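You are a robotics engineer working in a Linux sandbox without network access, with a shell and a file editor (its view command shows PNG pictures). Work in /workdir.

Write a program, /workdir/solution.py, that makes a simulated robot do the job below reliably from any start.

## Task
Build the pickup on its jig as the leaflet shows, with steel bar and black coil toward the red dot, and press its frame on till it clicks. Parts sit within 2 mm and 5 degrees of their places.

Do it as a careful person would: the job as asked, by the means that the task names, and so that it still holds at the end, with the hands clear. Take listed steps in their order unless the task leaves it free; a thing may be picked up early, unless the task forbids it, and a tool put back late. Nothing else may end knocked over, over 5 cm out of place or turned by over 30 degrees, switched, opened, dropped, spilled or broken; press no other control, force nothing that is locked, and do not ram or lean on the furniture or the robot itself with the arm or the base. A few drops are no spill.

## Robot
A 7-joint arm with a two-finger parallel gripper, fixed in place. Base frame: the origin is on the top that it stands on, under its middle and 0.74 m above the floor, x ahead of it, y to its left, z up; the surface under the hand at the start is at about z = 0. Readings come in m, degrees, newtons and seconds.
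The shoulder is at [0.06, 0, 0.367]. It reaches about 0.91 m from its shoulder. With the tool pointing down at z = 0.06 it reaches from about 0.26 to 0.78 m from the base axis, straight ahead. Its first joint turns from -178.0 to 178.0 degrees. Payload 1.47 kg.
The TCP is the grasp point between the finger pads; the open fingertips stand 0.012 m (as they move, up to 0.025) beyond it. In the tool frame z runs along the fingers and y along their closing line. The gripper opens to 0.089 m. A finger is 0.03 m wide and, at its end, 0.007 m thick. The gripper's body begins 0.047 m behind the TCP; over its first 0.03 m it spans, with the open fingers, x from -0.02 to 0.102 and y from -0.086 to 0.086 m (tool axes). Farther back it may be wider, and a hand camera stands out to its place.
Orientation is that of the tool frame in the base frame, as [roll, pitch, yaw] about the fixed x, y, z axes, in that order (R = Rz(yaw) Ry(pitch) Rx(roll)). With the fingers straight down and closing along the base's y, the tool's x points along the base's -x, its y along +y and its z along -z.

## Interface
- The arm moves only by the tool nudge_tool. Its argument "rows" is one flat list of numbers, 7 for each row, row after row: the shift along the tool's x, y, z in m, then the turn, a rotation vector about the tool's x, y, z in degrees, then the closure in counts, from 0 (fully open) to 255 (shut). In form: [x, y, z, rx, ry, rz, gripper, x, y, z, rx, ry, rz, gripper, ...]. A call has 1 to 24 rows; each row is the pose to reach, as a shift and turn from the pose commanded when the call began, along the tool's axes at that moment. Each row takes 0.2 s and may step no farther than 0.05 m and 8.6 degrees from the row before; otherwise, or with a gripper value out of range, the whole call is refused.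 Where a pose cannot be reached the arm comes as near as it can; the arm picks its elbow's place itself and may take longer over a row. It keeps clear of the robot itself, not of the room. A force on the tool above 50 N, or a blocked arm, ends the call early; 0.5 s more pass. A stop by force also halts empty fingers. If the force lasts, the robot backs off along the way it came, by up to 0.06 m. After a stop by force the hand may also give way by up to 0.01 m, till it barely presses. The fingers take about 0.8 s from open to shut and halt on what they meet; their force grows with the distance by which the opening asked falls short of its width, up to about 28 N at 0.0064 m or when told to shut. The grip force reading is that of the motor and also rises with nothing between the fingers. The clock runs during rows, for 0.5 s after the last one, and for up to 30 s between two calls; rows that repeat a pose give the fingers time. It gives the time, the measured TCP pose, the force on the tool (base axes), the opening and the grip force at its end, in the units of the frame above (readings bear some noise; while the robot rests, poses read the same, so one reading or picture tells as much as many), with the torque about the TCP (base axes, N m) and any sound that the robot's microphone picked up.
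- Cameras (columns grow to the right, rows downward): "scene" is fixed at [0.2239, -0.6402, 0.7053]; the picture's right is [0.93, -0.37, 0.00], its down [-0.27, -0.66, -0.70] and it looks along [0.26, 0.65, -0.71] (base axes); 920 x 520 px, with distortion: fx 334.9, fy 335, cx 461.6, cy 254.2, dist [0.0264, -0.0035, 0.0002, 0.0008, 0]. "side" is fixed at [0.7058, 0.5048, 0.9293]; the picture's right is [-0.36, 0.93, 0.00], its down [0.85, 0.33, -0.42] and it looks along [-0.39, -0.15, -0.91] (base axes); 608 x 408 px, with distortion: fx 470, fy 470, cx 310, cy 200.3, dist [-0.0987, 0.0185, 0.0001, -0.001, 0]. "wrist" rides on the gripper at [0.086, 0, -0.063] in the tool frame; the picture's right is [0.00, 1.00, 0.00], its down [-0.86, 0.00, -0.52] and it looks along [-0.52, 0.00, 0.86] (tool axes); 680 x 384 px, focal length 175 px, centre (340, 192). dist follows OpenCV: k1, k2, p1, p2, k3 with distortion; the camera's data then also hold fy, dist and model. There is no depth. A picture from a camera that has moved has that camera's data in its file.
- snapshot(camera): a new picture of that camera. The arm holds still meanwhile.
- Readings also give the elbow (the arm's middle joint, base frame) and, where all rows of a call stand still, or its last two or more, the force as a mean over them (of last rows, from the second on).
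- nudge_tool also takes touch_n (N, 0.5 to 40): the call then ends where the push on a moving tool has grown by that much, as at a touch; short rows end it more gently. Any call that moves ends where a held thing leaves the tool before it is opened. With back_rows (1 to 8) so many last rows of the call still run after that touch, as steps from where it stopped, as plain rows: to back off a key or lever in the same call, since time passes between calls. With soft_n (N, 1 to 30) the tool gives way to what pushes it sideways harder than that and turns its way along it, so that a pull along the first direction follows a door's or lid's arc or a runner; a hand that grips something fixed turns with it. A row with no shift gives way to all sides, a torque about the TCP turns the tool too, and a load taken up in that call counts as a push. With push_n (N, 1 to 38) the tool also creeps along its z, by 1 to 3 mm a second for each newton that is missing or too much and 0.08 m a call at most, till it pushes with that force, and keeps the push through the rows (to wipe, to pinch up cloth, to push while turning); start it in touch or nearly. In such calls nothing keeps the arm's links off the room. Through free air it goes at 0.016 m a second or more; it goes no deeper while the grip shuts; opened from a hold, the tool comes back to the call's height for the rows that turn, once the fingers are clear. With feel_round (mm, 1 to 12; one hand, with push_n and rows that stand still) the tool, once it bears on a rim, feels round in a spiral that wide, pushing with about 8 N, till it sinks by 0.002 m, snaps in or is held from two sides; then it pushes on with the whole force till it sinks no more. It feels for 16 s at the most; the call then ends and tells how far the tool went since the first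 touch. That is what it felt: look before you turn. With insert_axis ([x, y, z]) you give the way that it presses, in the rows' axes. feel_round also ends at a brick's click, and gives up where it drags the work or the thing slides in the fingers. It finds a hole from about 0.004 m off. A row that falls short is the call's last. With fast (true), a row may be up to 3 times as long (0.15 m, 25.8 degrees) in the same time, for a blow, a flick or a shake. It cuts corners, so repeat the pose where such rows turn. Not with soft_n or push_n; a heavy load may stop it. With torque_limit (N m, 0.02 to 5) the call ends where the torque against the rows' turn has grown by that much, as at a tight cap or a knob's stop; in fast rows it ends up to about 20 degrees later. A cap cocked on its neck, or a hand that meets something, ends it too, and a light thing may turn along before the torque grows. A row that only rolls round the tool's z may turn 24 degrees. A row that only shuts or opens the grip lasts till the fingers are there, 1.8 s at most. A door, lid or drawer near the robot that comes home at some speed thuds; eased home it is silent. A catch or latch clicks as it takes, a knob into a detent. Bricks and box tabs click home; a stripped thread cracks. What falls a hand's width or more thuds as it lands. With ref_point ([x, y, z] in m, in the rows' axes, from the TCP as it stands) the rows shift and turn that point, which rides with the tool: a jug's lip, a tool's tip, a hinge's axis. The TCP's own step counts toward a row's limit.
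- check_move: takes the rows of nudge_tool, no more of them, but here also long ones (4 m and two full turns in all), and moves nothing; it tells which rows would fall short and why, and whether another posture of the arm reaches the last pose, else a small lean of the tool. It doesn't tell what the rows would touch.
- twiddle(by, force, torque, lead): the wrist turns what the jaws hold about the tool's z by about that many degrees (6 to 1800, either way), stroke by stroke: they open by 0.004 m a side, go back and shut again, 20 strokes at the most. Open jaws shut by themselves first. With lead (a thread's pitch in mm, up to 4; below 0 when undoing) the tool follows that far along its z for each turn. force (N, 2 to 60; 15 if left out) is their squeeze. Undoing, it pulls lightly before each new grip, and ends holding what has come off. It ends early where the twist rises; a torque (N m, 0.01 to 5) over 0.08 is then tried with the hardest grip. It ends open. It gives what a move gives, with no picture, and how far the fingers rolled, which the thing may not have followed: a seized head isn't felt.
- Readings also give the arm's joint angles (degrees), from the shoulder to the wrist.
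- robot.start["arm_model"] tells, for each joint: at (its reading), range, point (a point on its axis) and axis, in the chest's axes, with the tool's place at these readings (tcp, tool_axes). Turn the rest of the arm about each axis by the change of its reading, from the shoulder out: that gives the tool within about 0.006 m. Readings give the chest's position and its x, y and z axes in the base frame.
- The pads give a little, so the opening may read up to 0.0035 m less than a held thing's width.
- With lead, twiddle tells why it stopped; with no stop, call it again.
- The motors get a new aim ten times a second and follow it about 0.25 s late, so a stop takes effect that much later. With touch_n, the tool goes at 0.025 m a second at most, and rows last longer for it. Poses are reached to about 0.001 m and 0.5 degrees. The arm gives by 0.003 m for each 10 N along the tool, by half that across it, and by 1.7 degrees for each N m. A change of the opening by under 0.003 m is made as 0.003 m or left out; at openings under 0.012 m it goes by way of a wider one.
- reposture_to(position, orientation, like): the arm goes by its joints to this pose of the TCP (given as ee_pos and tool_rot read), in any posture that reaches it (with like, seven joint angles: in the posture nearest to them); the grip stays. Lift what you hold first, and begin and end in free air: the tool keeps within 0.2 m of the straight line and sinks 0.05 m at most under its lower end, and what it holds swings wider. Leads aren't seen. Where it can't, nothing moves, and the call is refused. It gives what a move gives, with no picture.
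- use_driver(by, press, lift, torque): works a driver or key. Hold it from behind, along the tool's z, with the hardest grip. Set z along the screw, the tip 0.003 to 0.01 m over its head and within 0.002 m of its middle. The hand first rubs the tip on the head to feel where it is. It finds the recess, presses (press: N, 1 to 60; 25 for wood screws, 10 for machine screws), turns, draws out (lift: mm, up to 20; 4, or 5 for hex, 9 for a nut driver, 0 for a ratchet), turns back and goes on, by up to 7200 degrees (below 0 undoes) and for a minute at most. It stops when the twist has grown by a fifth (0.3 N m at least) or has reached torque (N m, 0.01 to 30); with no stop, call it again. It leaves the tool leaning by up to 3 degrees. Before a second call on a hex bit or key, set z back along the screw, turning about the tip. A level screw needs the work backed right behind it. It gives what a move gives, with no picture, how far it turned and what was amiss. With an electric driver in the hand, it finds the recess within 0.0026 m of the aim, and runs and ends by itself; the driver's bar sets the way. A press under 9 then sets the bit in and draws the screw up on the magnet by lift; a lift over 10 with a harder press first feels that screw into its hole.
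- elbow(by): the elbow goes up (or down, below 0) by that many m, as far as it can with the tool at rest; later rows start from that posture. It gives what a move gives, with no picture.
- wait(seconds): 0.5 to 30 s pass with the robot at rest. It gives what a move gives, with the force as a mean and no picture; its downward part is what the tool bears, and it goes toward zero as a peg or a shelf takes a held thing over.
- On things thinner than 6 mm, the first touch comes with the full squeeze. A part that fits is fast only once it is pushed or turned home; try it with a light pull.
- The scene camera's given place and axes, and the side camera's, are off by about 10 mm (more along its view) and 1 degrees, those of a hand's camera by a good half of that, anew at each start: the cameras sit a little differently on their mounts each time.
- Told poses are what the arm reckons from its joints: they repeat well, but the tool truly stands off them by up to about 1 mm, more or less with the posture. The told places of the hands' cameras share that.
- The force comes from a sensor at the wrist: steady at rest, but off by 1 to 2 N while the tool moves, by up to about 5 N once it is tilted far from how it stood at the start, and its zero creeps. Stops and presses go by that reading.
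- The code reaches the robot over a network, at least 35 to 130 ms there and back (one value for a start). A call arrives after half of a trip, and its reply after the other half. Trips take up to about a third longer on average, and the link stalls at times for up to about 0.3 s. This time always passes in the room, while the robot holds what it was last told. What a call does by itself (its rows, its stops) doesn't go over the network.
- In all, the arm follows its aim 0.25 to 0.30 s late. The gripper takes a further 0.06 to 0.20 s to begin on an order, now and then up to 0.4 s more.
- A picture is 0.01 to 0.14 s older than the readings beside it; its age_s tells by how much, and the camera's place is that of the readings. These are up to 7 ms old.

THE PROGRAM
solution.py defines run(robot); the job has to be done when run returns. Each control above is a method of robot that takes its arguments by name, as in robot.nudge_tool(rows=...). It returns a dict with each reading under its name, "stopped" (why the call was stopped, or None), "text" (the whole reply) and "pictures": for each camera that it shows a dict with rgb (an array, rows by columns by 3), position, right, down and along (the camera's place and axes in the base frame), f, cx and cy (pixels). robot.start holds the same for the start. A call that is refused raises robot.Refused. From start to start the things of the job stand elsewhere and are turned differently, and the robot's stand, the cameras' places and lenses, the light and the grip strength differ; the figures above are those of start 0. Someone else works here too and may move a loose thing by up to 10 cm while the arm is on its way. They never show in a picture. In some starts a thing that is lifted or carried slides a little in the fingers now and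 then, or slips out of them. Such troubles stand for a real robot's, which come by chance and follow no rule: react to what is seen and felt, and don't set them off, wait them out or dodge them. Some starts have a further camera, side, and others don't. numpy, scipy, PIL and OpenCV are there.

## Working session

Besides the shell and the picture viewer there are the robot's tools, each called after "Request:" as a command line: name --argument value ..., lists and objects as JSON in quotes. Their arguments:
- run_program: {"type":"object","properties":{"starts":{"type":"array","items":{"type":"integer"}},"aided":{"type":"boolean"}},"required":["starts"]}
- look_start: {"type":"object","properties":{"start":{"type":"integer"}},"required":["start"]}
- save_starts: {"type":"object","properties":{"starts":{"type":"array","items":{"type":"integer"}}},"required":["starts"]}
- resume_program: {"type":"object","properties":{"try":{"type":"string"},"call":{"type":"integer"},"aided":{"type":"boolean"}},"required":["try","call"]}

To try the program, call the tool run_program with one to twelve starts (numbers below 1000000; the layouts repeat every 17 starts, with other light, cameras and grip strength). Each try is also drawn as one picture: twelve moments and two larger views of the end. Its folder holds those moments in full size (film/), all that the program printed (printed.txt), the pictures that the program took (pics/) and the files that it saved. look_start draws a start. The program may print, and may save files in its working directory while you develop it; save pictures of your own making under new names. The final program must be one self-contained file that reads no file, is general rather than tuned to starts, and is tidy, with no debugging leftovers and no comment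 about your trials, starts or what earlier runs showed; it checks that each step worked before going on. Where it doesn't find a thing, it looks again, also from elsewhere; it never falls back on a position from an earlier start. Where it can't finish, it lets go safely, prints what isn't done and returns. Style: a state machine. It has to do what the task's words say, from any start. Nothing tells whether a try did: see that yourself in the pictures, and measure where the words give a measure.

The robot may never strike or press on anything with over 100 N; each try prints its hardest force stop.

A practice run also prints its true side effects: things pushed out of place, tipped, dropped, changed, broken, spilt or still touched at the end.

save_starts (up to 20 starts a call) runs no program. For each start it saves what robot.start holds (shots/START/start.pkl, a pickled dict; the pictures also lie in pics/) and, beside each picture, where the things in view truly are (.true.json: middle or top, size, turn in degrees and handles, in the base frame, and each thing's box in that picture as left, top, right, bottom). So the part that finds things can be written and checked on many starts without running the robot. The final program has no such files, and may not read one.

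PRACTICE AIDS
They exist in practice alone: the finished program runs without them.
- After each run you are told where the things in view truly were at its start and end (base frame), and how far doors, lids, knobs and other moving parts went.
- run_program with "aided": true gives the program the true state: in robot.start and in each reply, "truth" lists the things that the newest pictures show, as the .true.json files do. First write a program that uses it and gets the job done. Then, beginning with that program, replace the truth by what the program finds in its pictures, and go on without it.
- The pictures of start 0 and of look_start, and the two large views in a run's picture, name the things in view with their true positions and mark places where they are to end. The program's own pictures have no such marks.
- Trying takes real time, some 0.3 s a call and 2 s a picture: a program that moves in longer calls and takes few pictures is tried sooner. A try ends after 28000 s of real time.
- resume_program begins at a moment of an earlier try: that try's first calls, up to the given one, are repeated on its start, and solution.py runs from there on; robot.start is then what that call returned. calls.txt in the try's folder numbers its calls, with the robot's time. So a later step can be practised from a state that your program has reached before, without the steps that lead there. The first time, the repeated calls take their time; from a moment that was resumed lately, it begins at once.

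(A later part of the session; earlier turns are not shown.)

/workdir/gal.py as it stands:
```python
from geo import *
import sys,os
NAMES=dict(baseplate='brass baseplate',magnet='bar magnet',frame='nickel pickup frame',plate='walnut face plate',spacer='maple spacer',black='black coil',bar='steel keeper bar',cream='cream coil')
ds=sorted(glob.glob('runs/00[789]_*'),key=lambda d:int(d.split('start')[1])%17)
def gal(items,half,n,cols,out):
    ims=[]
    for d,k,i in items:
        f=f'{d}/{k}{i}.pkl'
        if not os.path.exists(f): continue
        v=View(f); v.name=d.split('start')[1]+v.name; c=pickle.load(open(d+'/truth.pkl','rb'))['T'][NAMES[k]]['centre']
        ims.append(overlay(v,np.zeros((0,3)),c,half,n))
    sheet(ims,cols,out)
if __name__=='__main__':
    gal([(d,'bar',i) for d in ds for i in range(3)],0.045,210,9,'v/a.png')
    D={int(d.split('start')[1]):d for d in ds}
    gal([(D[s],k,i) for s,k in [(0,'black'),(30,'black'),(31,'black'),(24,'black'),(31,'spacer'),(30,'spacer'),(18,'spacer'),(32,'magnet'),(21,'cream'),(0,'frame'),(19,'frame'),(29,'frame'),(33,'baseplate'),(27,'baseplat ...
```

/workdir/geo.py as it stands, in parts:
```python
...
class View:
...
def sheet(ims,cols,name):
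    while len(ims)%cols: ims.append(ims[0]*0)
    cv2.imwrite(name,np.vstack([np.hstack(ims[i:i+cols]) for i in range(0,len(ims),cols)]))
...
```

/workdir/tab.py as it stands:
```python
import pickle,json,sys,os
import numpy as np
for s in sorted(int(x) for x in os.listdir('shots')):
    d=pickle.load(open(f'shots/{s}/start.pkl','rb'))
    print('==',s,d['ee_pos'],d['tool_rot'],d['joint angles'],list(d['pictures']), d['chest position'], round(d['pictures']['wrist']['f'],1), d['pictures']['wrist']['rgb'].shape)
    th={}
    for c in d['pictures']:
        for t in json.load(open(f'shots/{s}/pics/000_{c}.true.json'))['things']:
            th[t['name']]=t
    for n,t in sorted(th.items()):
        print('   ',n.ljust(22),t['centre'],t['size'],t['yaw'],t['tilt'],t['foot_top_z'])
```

View /workdir/start0/pics/000_scene.png

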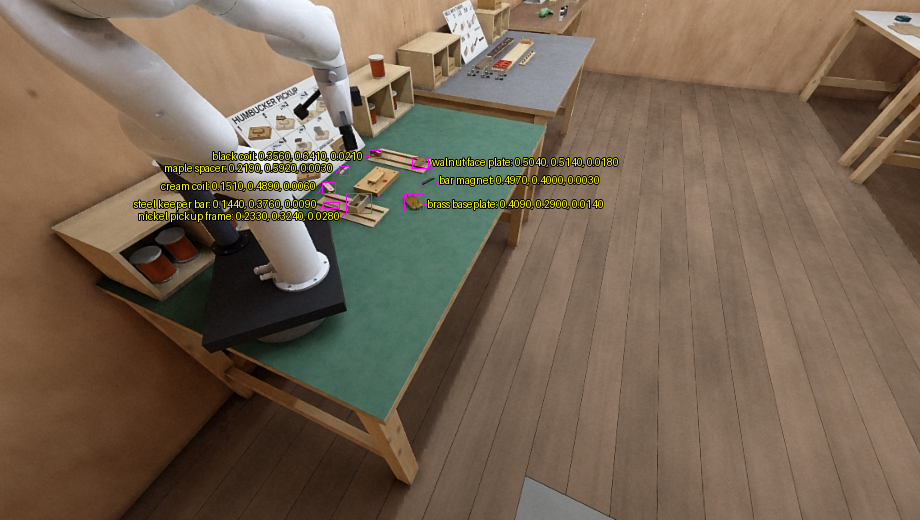

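```bash
cd /workdir; ls v | head -50; ls runs; ls runs/008_start19; python3 tab.py | head -60; cat shots/0/pics/000_wrist.true.json | head -50
```

```text
a.png
b.png
bar.png
baseplate.png
black.png
cream.png
frame.png
jig.png
leaf.png
m_side0.png
m_side1.png
m_side2.png
m_wrist0.png
m_wrist1.png
m_wrist2.png
magnet.png
plate.png
spacer.png
002_start3
003_start3
004_start3
006_start3
007_start0
007_start5
008_start18
008_start19
008_start21
008_start23
008_start24
008_start25
008_start26
008_start27
008_start28
008_start29
008_start30
008_start31
009_start20
009_start32
009_start33
bar0.pkl
bar1.pkl
bar2.pkl
baseplate0.pkl
baseplate1.pkl
baseplate2.pkl
black0.pkl
black1.pkl
black2.pkl
calls.txt
cream0.pkl
cream1.pkl
cream2.pkl
film
film.png
frame0.pkl
frame1.pkl
frame2.pkl
jig0.pkl
jig1.pkl
jig2.pkl
jig3.pkl
jig4.pkl
look0.pkl
look1.pkl
magnet0.pkl
magnet1.pkl
magnet2.pkl
pics
plate0.pkl
plate1.pkl
plate2.pkl
printed.txt
solution.py
spacer0.pkl
spacer1.pkl
spacer2.pkl
start.pkl
survey0.pkl
survey1.pkl
survey10.pkl
survey11.pkl
survey2.pkl
survey3.pkl
survey4.pkl
survey5.pkl
survey6.pkl
survey7.pkl
survey8.pkl
survey9.pkl
truth.pkl
== 0 [0.2526, 0.2739, 0.2777] [-180.0, 0.0, -180.0] [47.7, -23.2, 6.9, 148.0, 3.3, 55.1, -127.9] ['scene', 'wrist', 'side'] [0.0001, 0.0, 0.3669] 175.1 (384, 680, 3)
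    bar magnet             [0.497, 0.4, 0.003] [0.058, 0.01, 0.006] -156.0 0 [0.0, 0.006]
    black coil             [0.356, 0.641, 0.021] [0.064, 0.018, 0.015] -63.0 31 [0.005, 0.038]
    brass baseplate        [0.409, 0.29, 0.014] [0.087, 0.042, 0.027] 100.0 0 [0.0, 0.027]
    cream coil             [0.151, 0.489, 0.006] [0.064, 0.018, 0.011] -72.0 0 [0.0, 0.011]
    maple spacer           [0.219, 0.592, 0.003] [0.058, 0.007, 0.006] 49.0 0 [0.0, 0.006]
    nickel pickup frame    [0.233, 0.324, 0.028] [0.073, 0.042, 0.024] 45.0 0 [0.016, 0.04]
    steel keeper bar       [0.144, 0.376, 0.009] [0.058, 0.007, 0.006] -47.0 0 [0.006, 0.012]
    walnut face plate      [0.504, 0.514, 0.018] [0.068, 0.037, 0.003] 45.0 0 [0.016, 0.019]
== 1 [0.29, 0.3292, 0.2862] [-180.0, 0.0, -180.0] [49.1, -10.3, 5.8, 135.0, 1.2, 55.2, -125.9] ['scene', 'wrist', 'side'] [0.0, -0.0, 0.3671] 175.1 (384, 680, 3)
    bar magnet             [0.254, 0.126, 0.003] [0.058, 0.01, 0.006] -100.0 0 [0.0, 0.006]
    black coil             [0.59, 0.026, 0.007] [0.064, 0.018, 0.015] 109.0 0 [0.0, 0.015]
    brass baseplate        [0.262, -0.056, 0.014] [0.087, 0.042, 0.027] -145.0 0 [0.0, 0.027]
    copper wire spool      [-0.05, 0.372, 0.052] [0.064, 0.064, 0.08] 0.0 0 [0.012, 0.092]
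    cream coil             [0.366, -0.003, 0.006] [0.064, 0.018, 0.011] 110.0 0 [0.0, 0.011]
    leaflet                [0.3, 0.367, 0.133] [0.42, 0.193, 0.265] -7.0 0 [0.0, 0.265]
    maple spacer           [0.549, 0.181, 0.018] [0.058, 0.007, 0.006] 130.0 25 [0.006, 0.03]
    nickel pickup frame    [0.191, 0.175, 0.028] [0.073, 0.042, 0.024] -55.0 0 [0.016, 0.04]
    steel keeper bar       [0.31, 0.163, 0.003] [0.058, 0.007, 0.006] -179.0 0 [0.0, 0.006]
    walnut face plate      [0.52, 0.007, 0.018] [0.068, 0.037, 0.003] 0.0 0 [0.016, 0.019]
== 2 [0.4464, 0.0031, 0.3207] [-179.9, 0.0, -179.9] [80.0, -46.1, -64.5, 130.9, -41.9, 77.4, -144.5] ['scene', 'wrist', 'side'] [0.0, -0.0001, 0.3668] 175.1 (384, 680, 3)
    bar magnet             [0.585, -0.055, 0.003] [0.058, 0.01, 0.006] -11.0 0 [0.0, 0.006]
    black coil             [0.58, 0.151, 0.018] [0.064, 0.018, 0.015] 104.0 24 [0.005, 0.032]
    brass baseplate        [0.495, -0.053, 0.014] [0.087, 0.042, 0.027] -2.0 0 [0.0, 0.027]
    cream coil             [0.324, 0.263, 0.006] [0.064, 0.018, 0.011] 2.0 0 [0.0, 0.011]
    maple spacer           [0.718, 0.074, 0.003] [0.058, 0.007, 0.006] -86.0 0 [0.0, 0.006]
    nickel pickup frame    [0.316, 0.147, 0.025] [0.073, 0.042, 0.024] 119.0 22 [0.0, 0.05]
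    steel keeper bar       [0.414, 0.022, 0.003] [0.058, 0.007, 0.006] -130.0 0 [0.0, 0.006]
    walnut face plate      [0.62, 0.007, 0.018] [0.068, 0.037, 0.003] 0.0 0 [0.016, 0.019]
== 3 [0.4807, 0.1116, 0.3517] [-180.0, 0.0, -180.0] [97.8, -30.3, -70.6, 119.4, -29.7, 73.9, -141.1] ['scene', 'wrist', 'side'] [-0.0001, 0.0001, 0.3669] 175.1 (384, 680, 3)
    bar magnet             [0.538, -0.009, 0.003] [0.058, 0.01, 0.006] 174.0 0 [0.0, 0.006]
    black coil             [0.698, 0.05, 0.007] [0.064, 0.018, 0.015] 139.0 0 [0.0, 0.015]
    brass baseplate        [0.466, -0.089, 0.014] [0.087, 0.042, 0.027] 49.0 0 [0.0, 0.027]
    cream coil             [0.585, 0.243, 0.006] [0.064, 0.018, 0.011] -19.0 0 [0.0, 0.011]
    leaflet                [0.431, 0.4, 0.133] [0.42, 0.193, 0.265] -2.0 0 [0.0, 0.265]
    maple spacer           [0.675, -0.044, 0.003] [0.058, 0.007, 0.006] -89.0 0 [0.0, 0.006]
    nickel pickup frame    [0.323, -0.078, 0.012] [0.073, 0.042, 0.024] -122.0 0 [0.0, 0.024]
    steel keeper bar       [0.433, 0.223, 0.003] [0.058, 0.007, 0.006] 154.0 0 [0.0, 0.006]
    walnut face plate      [0.62, 0.007, 0.018] [0.068, 0.037, 0.003] 0.0 0 [0.016, 0.019]
== 4 [0.3324, 0.333, 0.2865] [180.0, 0.0, 180.0] [44.7, -4.8, 5.9, 129.3, 0.6, 55.5, -129.8] ['scene', 'wrist', 'side'] [0.0001, 0.0001, 0.3671] 175.1 (384, 680, 3)
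    bar magnet             [0.333, 0.176, 0.003] [0.058, 0.01, 0.006] 164.0 0 [0.0, 0.006]
    black coil             [0.334, -0.047, 0.007] [0.064, 0.018, 0.015] 114.0 0 [0.0, 0.015]
    brass baseplate        [0.431, 0.214, 0.014] [0.087, 0.042, 0.027] 159.0 0 [0.0, 0.027]
    copper wire spool      [0.0, 0.372, 0.052] [0.064, 0.064, 0.08] 0.0 0 [0.012, 0.092]
    cream coil             [0.241, 0.003, 0.018] [0.064, 0.018, 0.011] -58.0 19 [0.005, 0.032]
    leaflet                [0.386, 0.384, 0.133] [0.42, 0.193, 0.265] -4.0 0 [0.0, 0.265]
    maple spacer           [0.659, 0.087, 0.003] [0.058, 0.007, 0.006] 64.0 0 [0.0, 0.006]
    nickel pickup frame    [0.462, -0.037, 0.012] [0.073, 0.042, 0.024] 109.0 0 [0.0, 0.024]
    steel keeper bar       [0.236, 0.084, 0.01] [0.058, 0.007, 0.006] 82.0 90 [0.006, 0.013]
    walnut face plate      [0.57, 0.007, 0.018] [0.068, 0.037, 0.003] 0.0 0 [0.016, 0.019]
== 5 [0.3378, -0.3391, 0.2541] [180.0, 0.0, -180.0] [-50.3, -0.5, -0.3, 130.4, 0.0, 50.1, 129.3] ['scene', 'wrist', 'side'] [0.0002, -0.0001, 0.3671] 175.1 (384, 680, 3)
    bar magnet             [0.299, -0.008, 0.015] [0.058, 0.01, 0.006] -50.0 23 [0.0, 0.029]
    black coil             [0.267, -0.244, 0.007] [0.064, 0.018, 0.015] -80.0 0 [0.0, 0.015]
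    brass baseplate        [0.229, -0.092, 0.02] [0.087, 0.042, 0.027] 112.0 9 [-0.001, 0.04]
    cream coil             [0.183, -0.213, 0.006] [0.064, 0.018, 0.011] 117.0 0 [0.0, 0.011]
    maple spacer           [0.574, -0.133, 0.003] [0.058, 0.007, 0.006] 151.0 0 [0.0, 0.006]
    nickel pickup frame    [0.4, -0.006, 0.012] [0.073, 0.042, 0.024] -23.0 0 [0.0, 0.024]
    steel keeper bar       [0.437, -0.226, 0.009] [0.058, 0.007, 0.006] 13.0 90 [0.0, 0.018]
    walnut face plate      [0.408, -0.327, 0.018] [0.068, 0.037, 0.003] -45.0 0 [0.016, 0.019]
== 6 [0.4626, -0.0111, 0.2886] [-179.9, 0.0, -179.9] [75.2, -32.5, -69.2, 132.5, -33.9, 64.6, -154.6] ['scene', 'wrist', 'side'] [-0.0001, -0.0001, 0.3671] 175.1 (384, 680, 3)
{"time_s": 0.0, "things": [{"name": "brass baseplate", "centre": [0.409, 0.29, 0.014], "size": [0.087, 0.042, 0.027], "yaw": 100.0, "tilt": 0, "foot_top_z": [0.0, 0.027], "box": [331, 198, 368, 217]}, {"name": "bar magnet", "centre": [0.497, 0.4, 0.003], "size": [0.058, 0.01, 0.006], "yaw": -156.0, "tilt": 0, "foot_top_z": [0.0, 0.006], "box": [385, 225, 395, 242]}, {"name": "steel keeper bar", "centre": [0.144, 0.376, 0.009], "size": [0.058, 0.007, 0.006], "yaw": -47.0, "tilt": 0, "foot_top_z": [0.006, 0.012], "box": [393, 53, 428, 88]}, {"name": "maple spacer", "centre": [0.219, 0.592, 0.003], "size": [0.058, 0.007, 0.006], "yaw": 49.0, "tilt": 0, "foot_top_z": [0.0, 0.006], "box": [509, 108, 529, 134]}, {"name": "black coil", "centre": [0.356, 0.641, 0.021], "size": [0.064, 0.018, 0.015], "yaw": -63.0, "tilt": 31, "foot_top_z": [0.005, 0.038], "box": [498, 180, 534, 201]}, {"name": "cream coil", "centre": [0.151, 0.489, 0.006], "size": [0.064, 0.018, 0.011], "yaw": -72.0, "tilt": 0, "foot_top_z": [0.0, 0.011], "box": [455, 62, 505, 88]}, {"name":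 "walnut face plate", "centre": [0.504, 0.514, 0.018], "size": [0.068, 0.037, 0.003], "yaw": 45.0, "tilt": 0, "foot_top_z": [0.016, 0.019], "box": [422, 229, 449, 244]}, {"name": "nickel pickup frame", "centre": [0.233, 0.324, 0.028], "size": [0.073, 0.042, 0.024], "yaw": 45.0, "tilt": 0, "foot_top_z": [0.016, 0.04], "box": [350, 107, 396, 157]}]}Traceback (most recent call last):
  File "/workdir/tab.py", line 11, in <module>
    print('   ',n.ljust(22),t['centre'],t['size'],t['yaw'],t['tilt'],t['foot_top_z'])
    ~~~~~^^^^^^^^^^^^^^^^^^^^^^^^^^^^^^^^^^^^^^^^^^^^^^^^^^^^^^^^^^^^^^^^^^^^^^^^^^^^
BrokenPipeError: [Errno 32] Broken pipe
```

View /workdir/v/leaf.png

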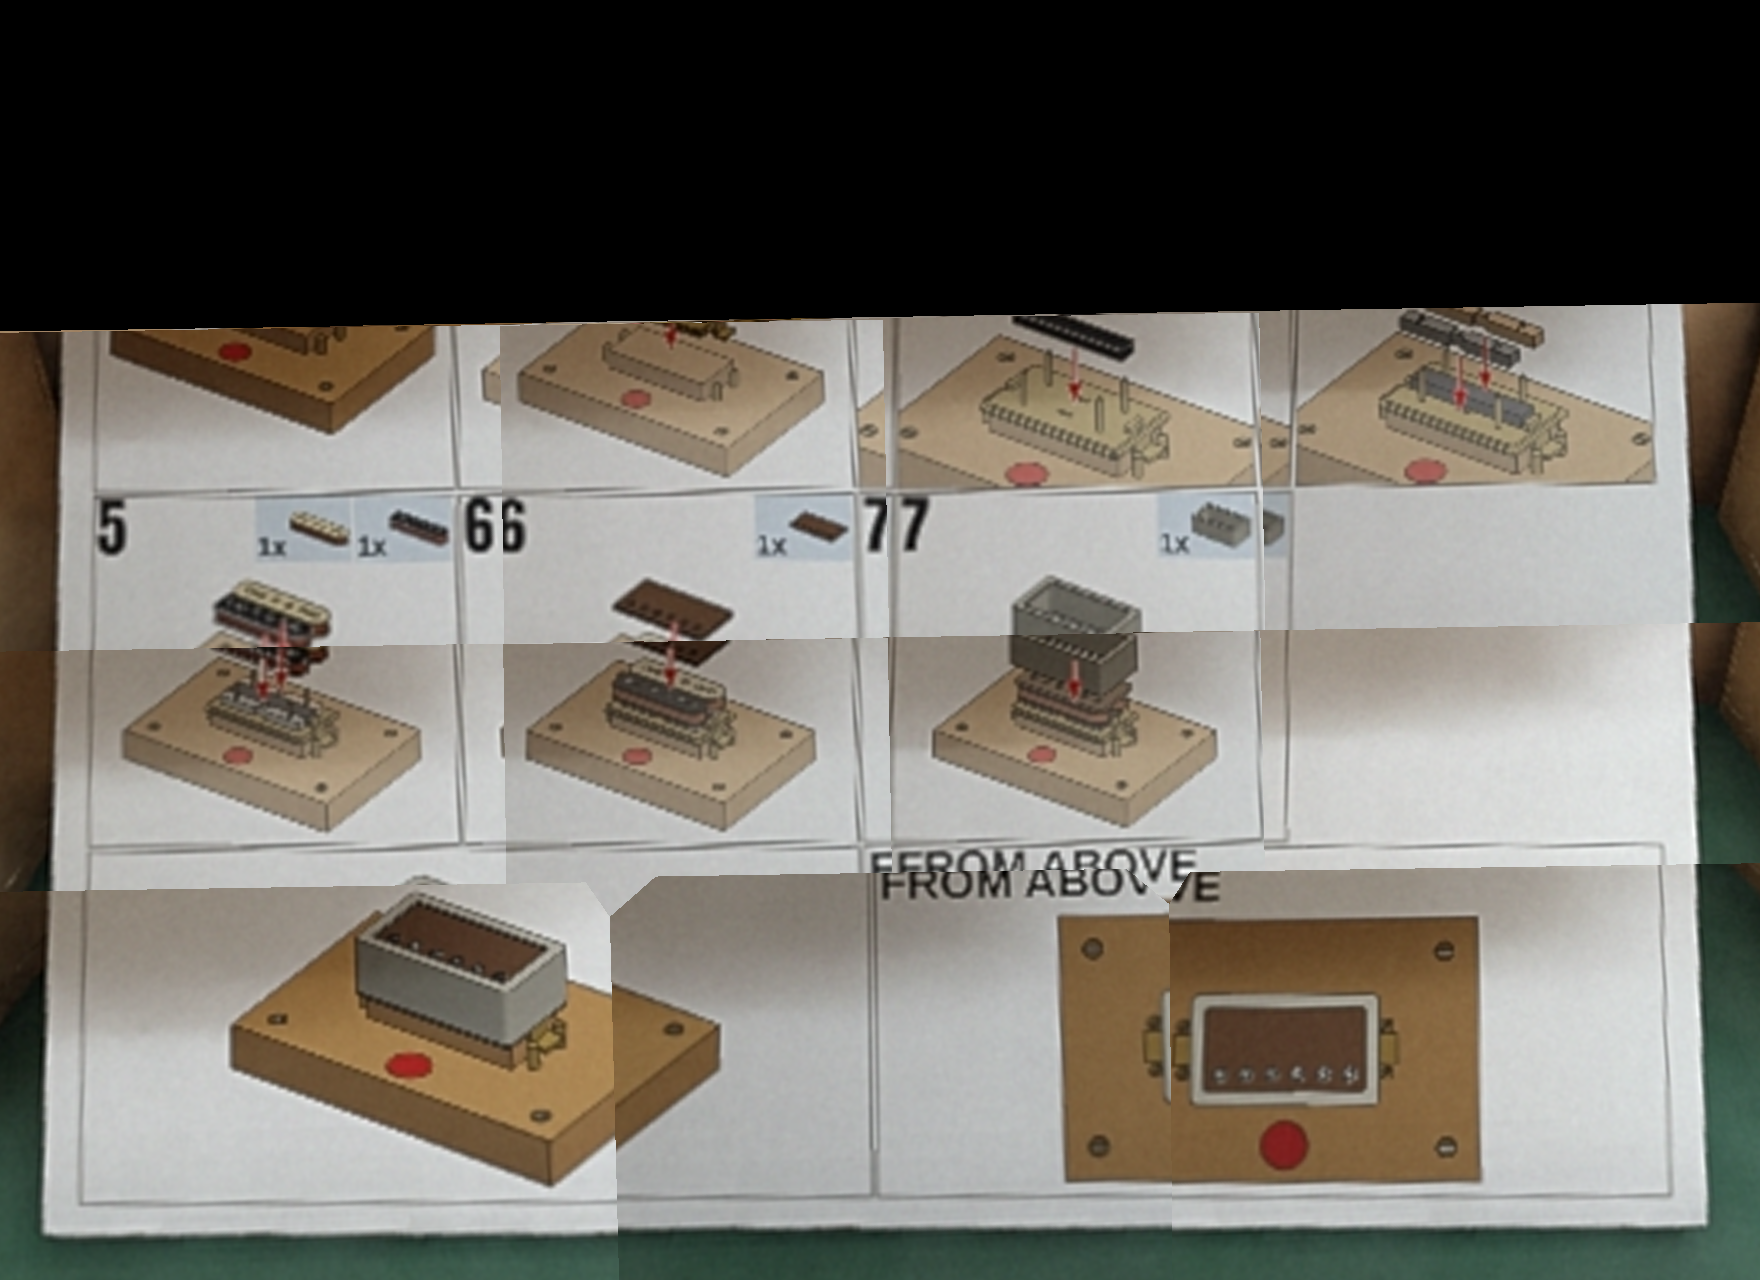

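View /workdir/v/baseplate.png

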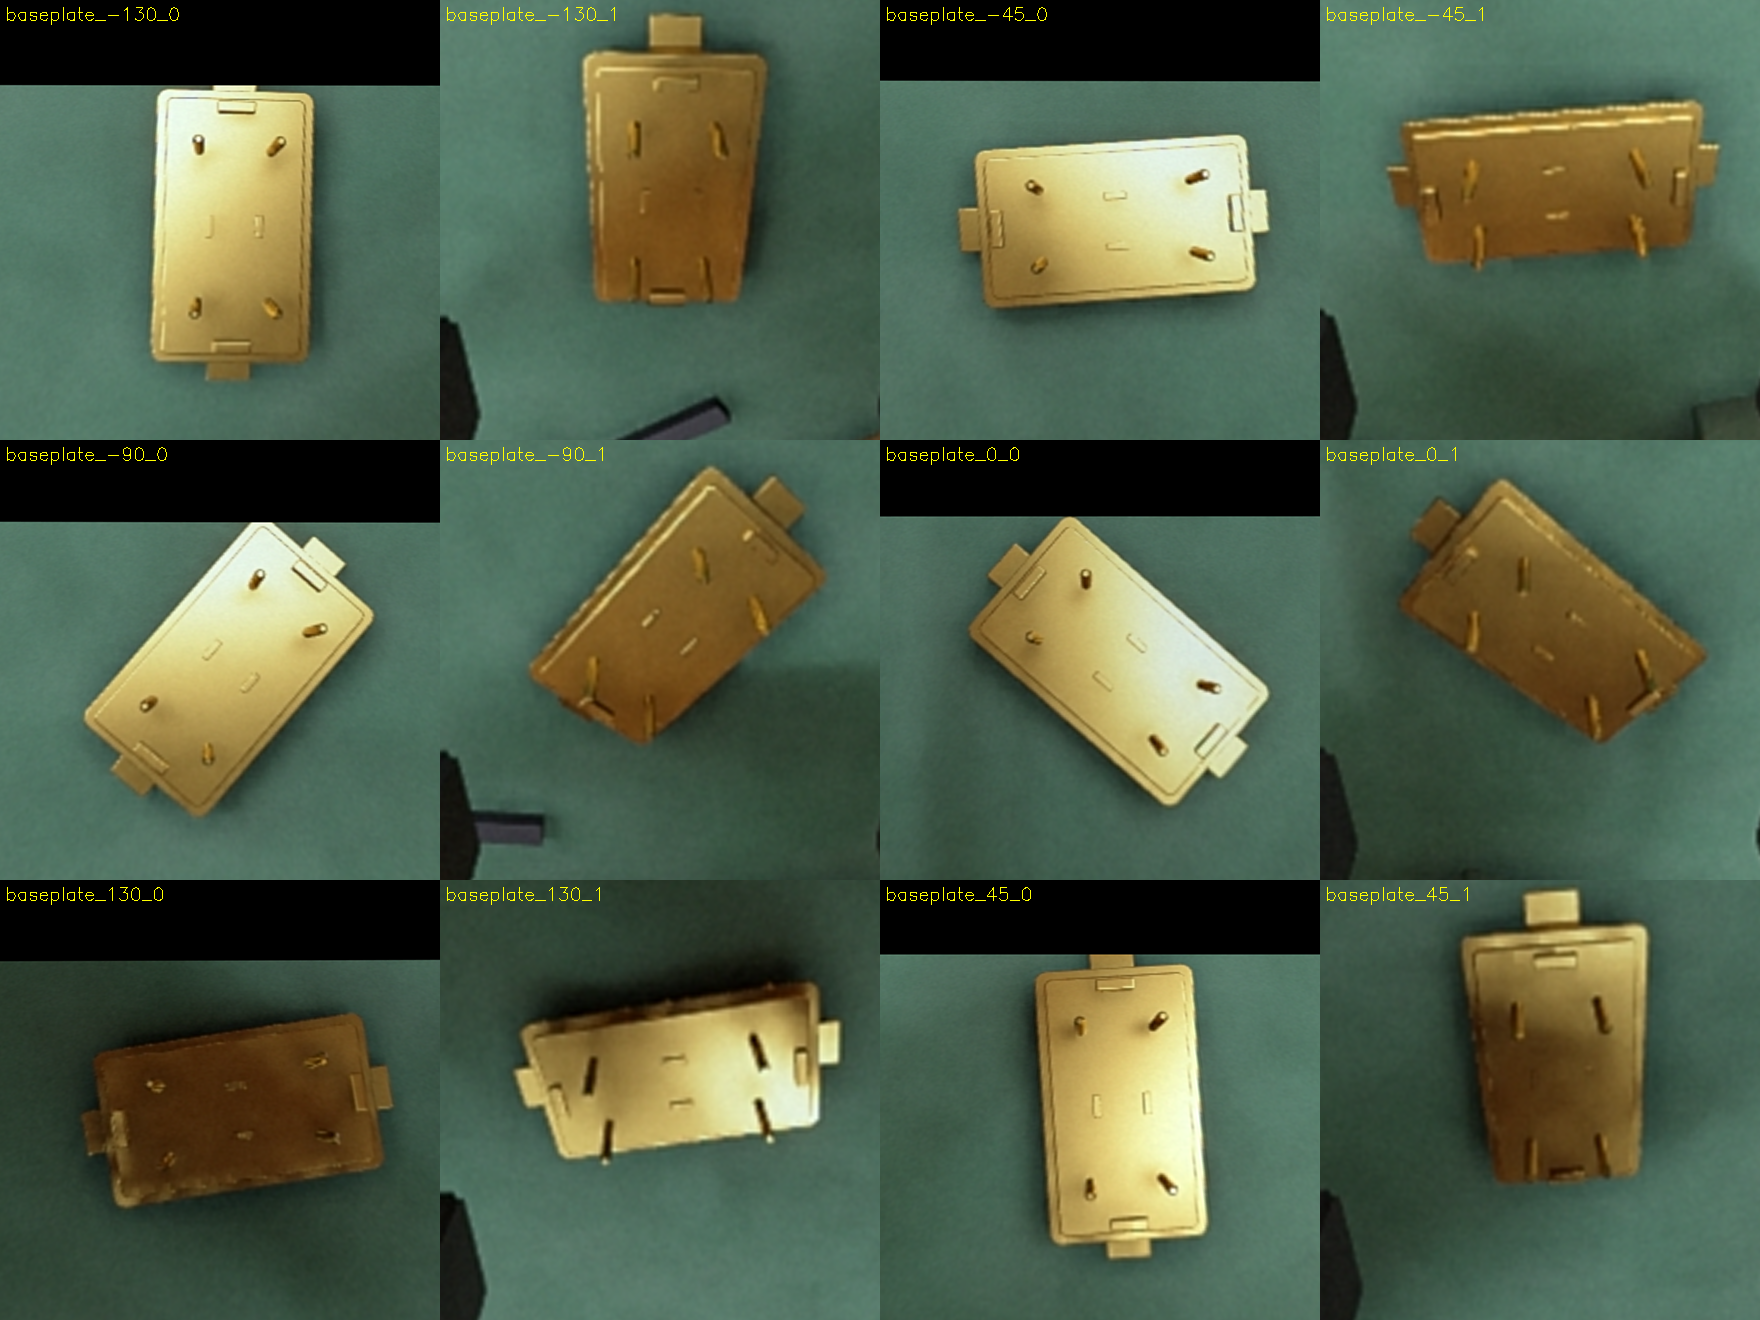

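```bash
cd /workdir; cat > t1.py <<'E'
from geo import *
from gal import ds
ims=[]
for d in ds[:12]:
    v=View(d+'/look1.pkl'); im=v.rgb[...,::-1].copy(); cv2.putText(im,d[-7:],(5,15),0,0.5,(0,255,255),1); ims.append(im)
sheet(ims,3,'v/a.png')
E
python3 t1.py
```

```text
(no output)
```

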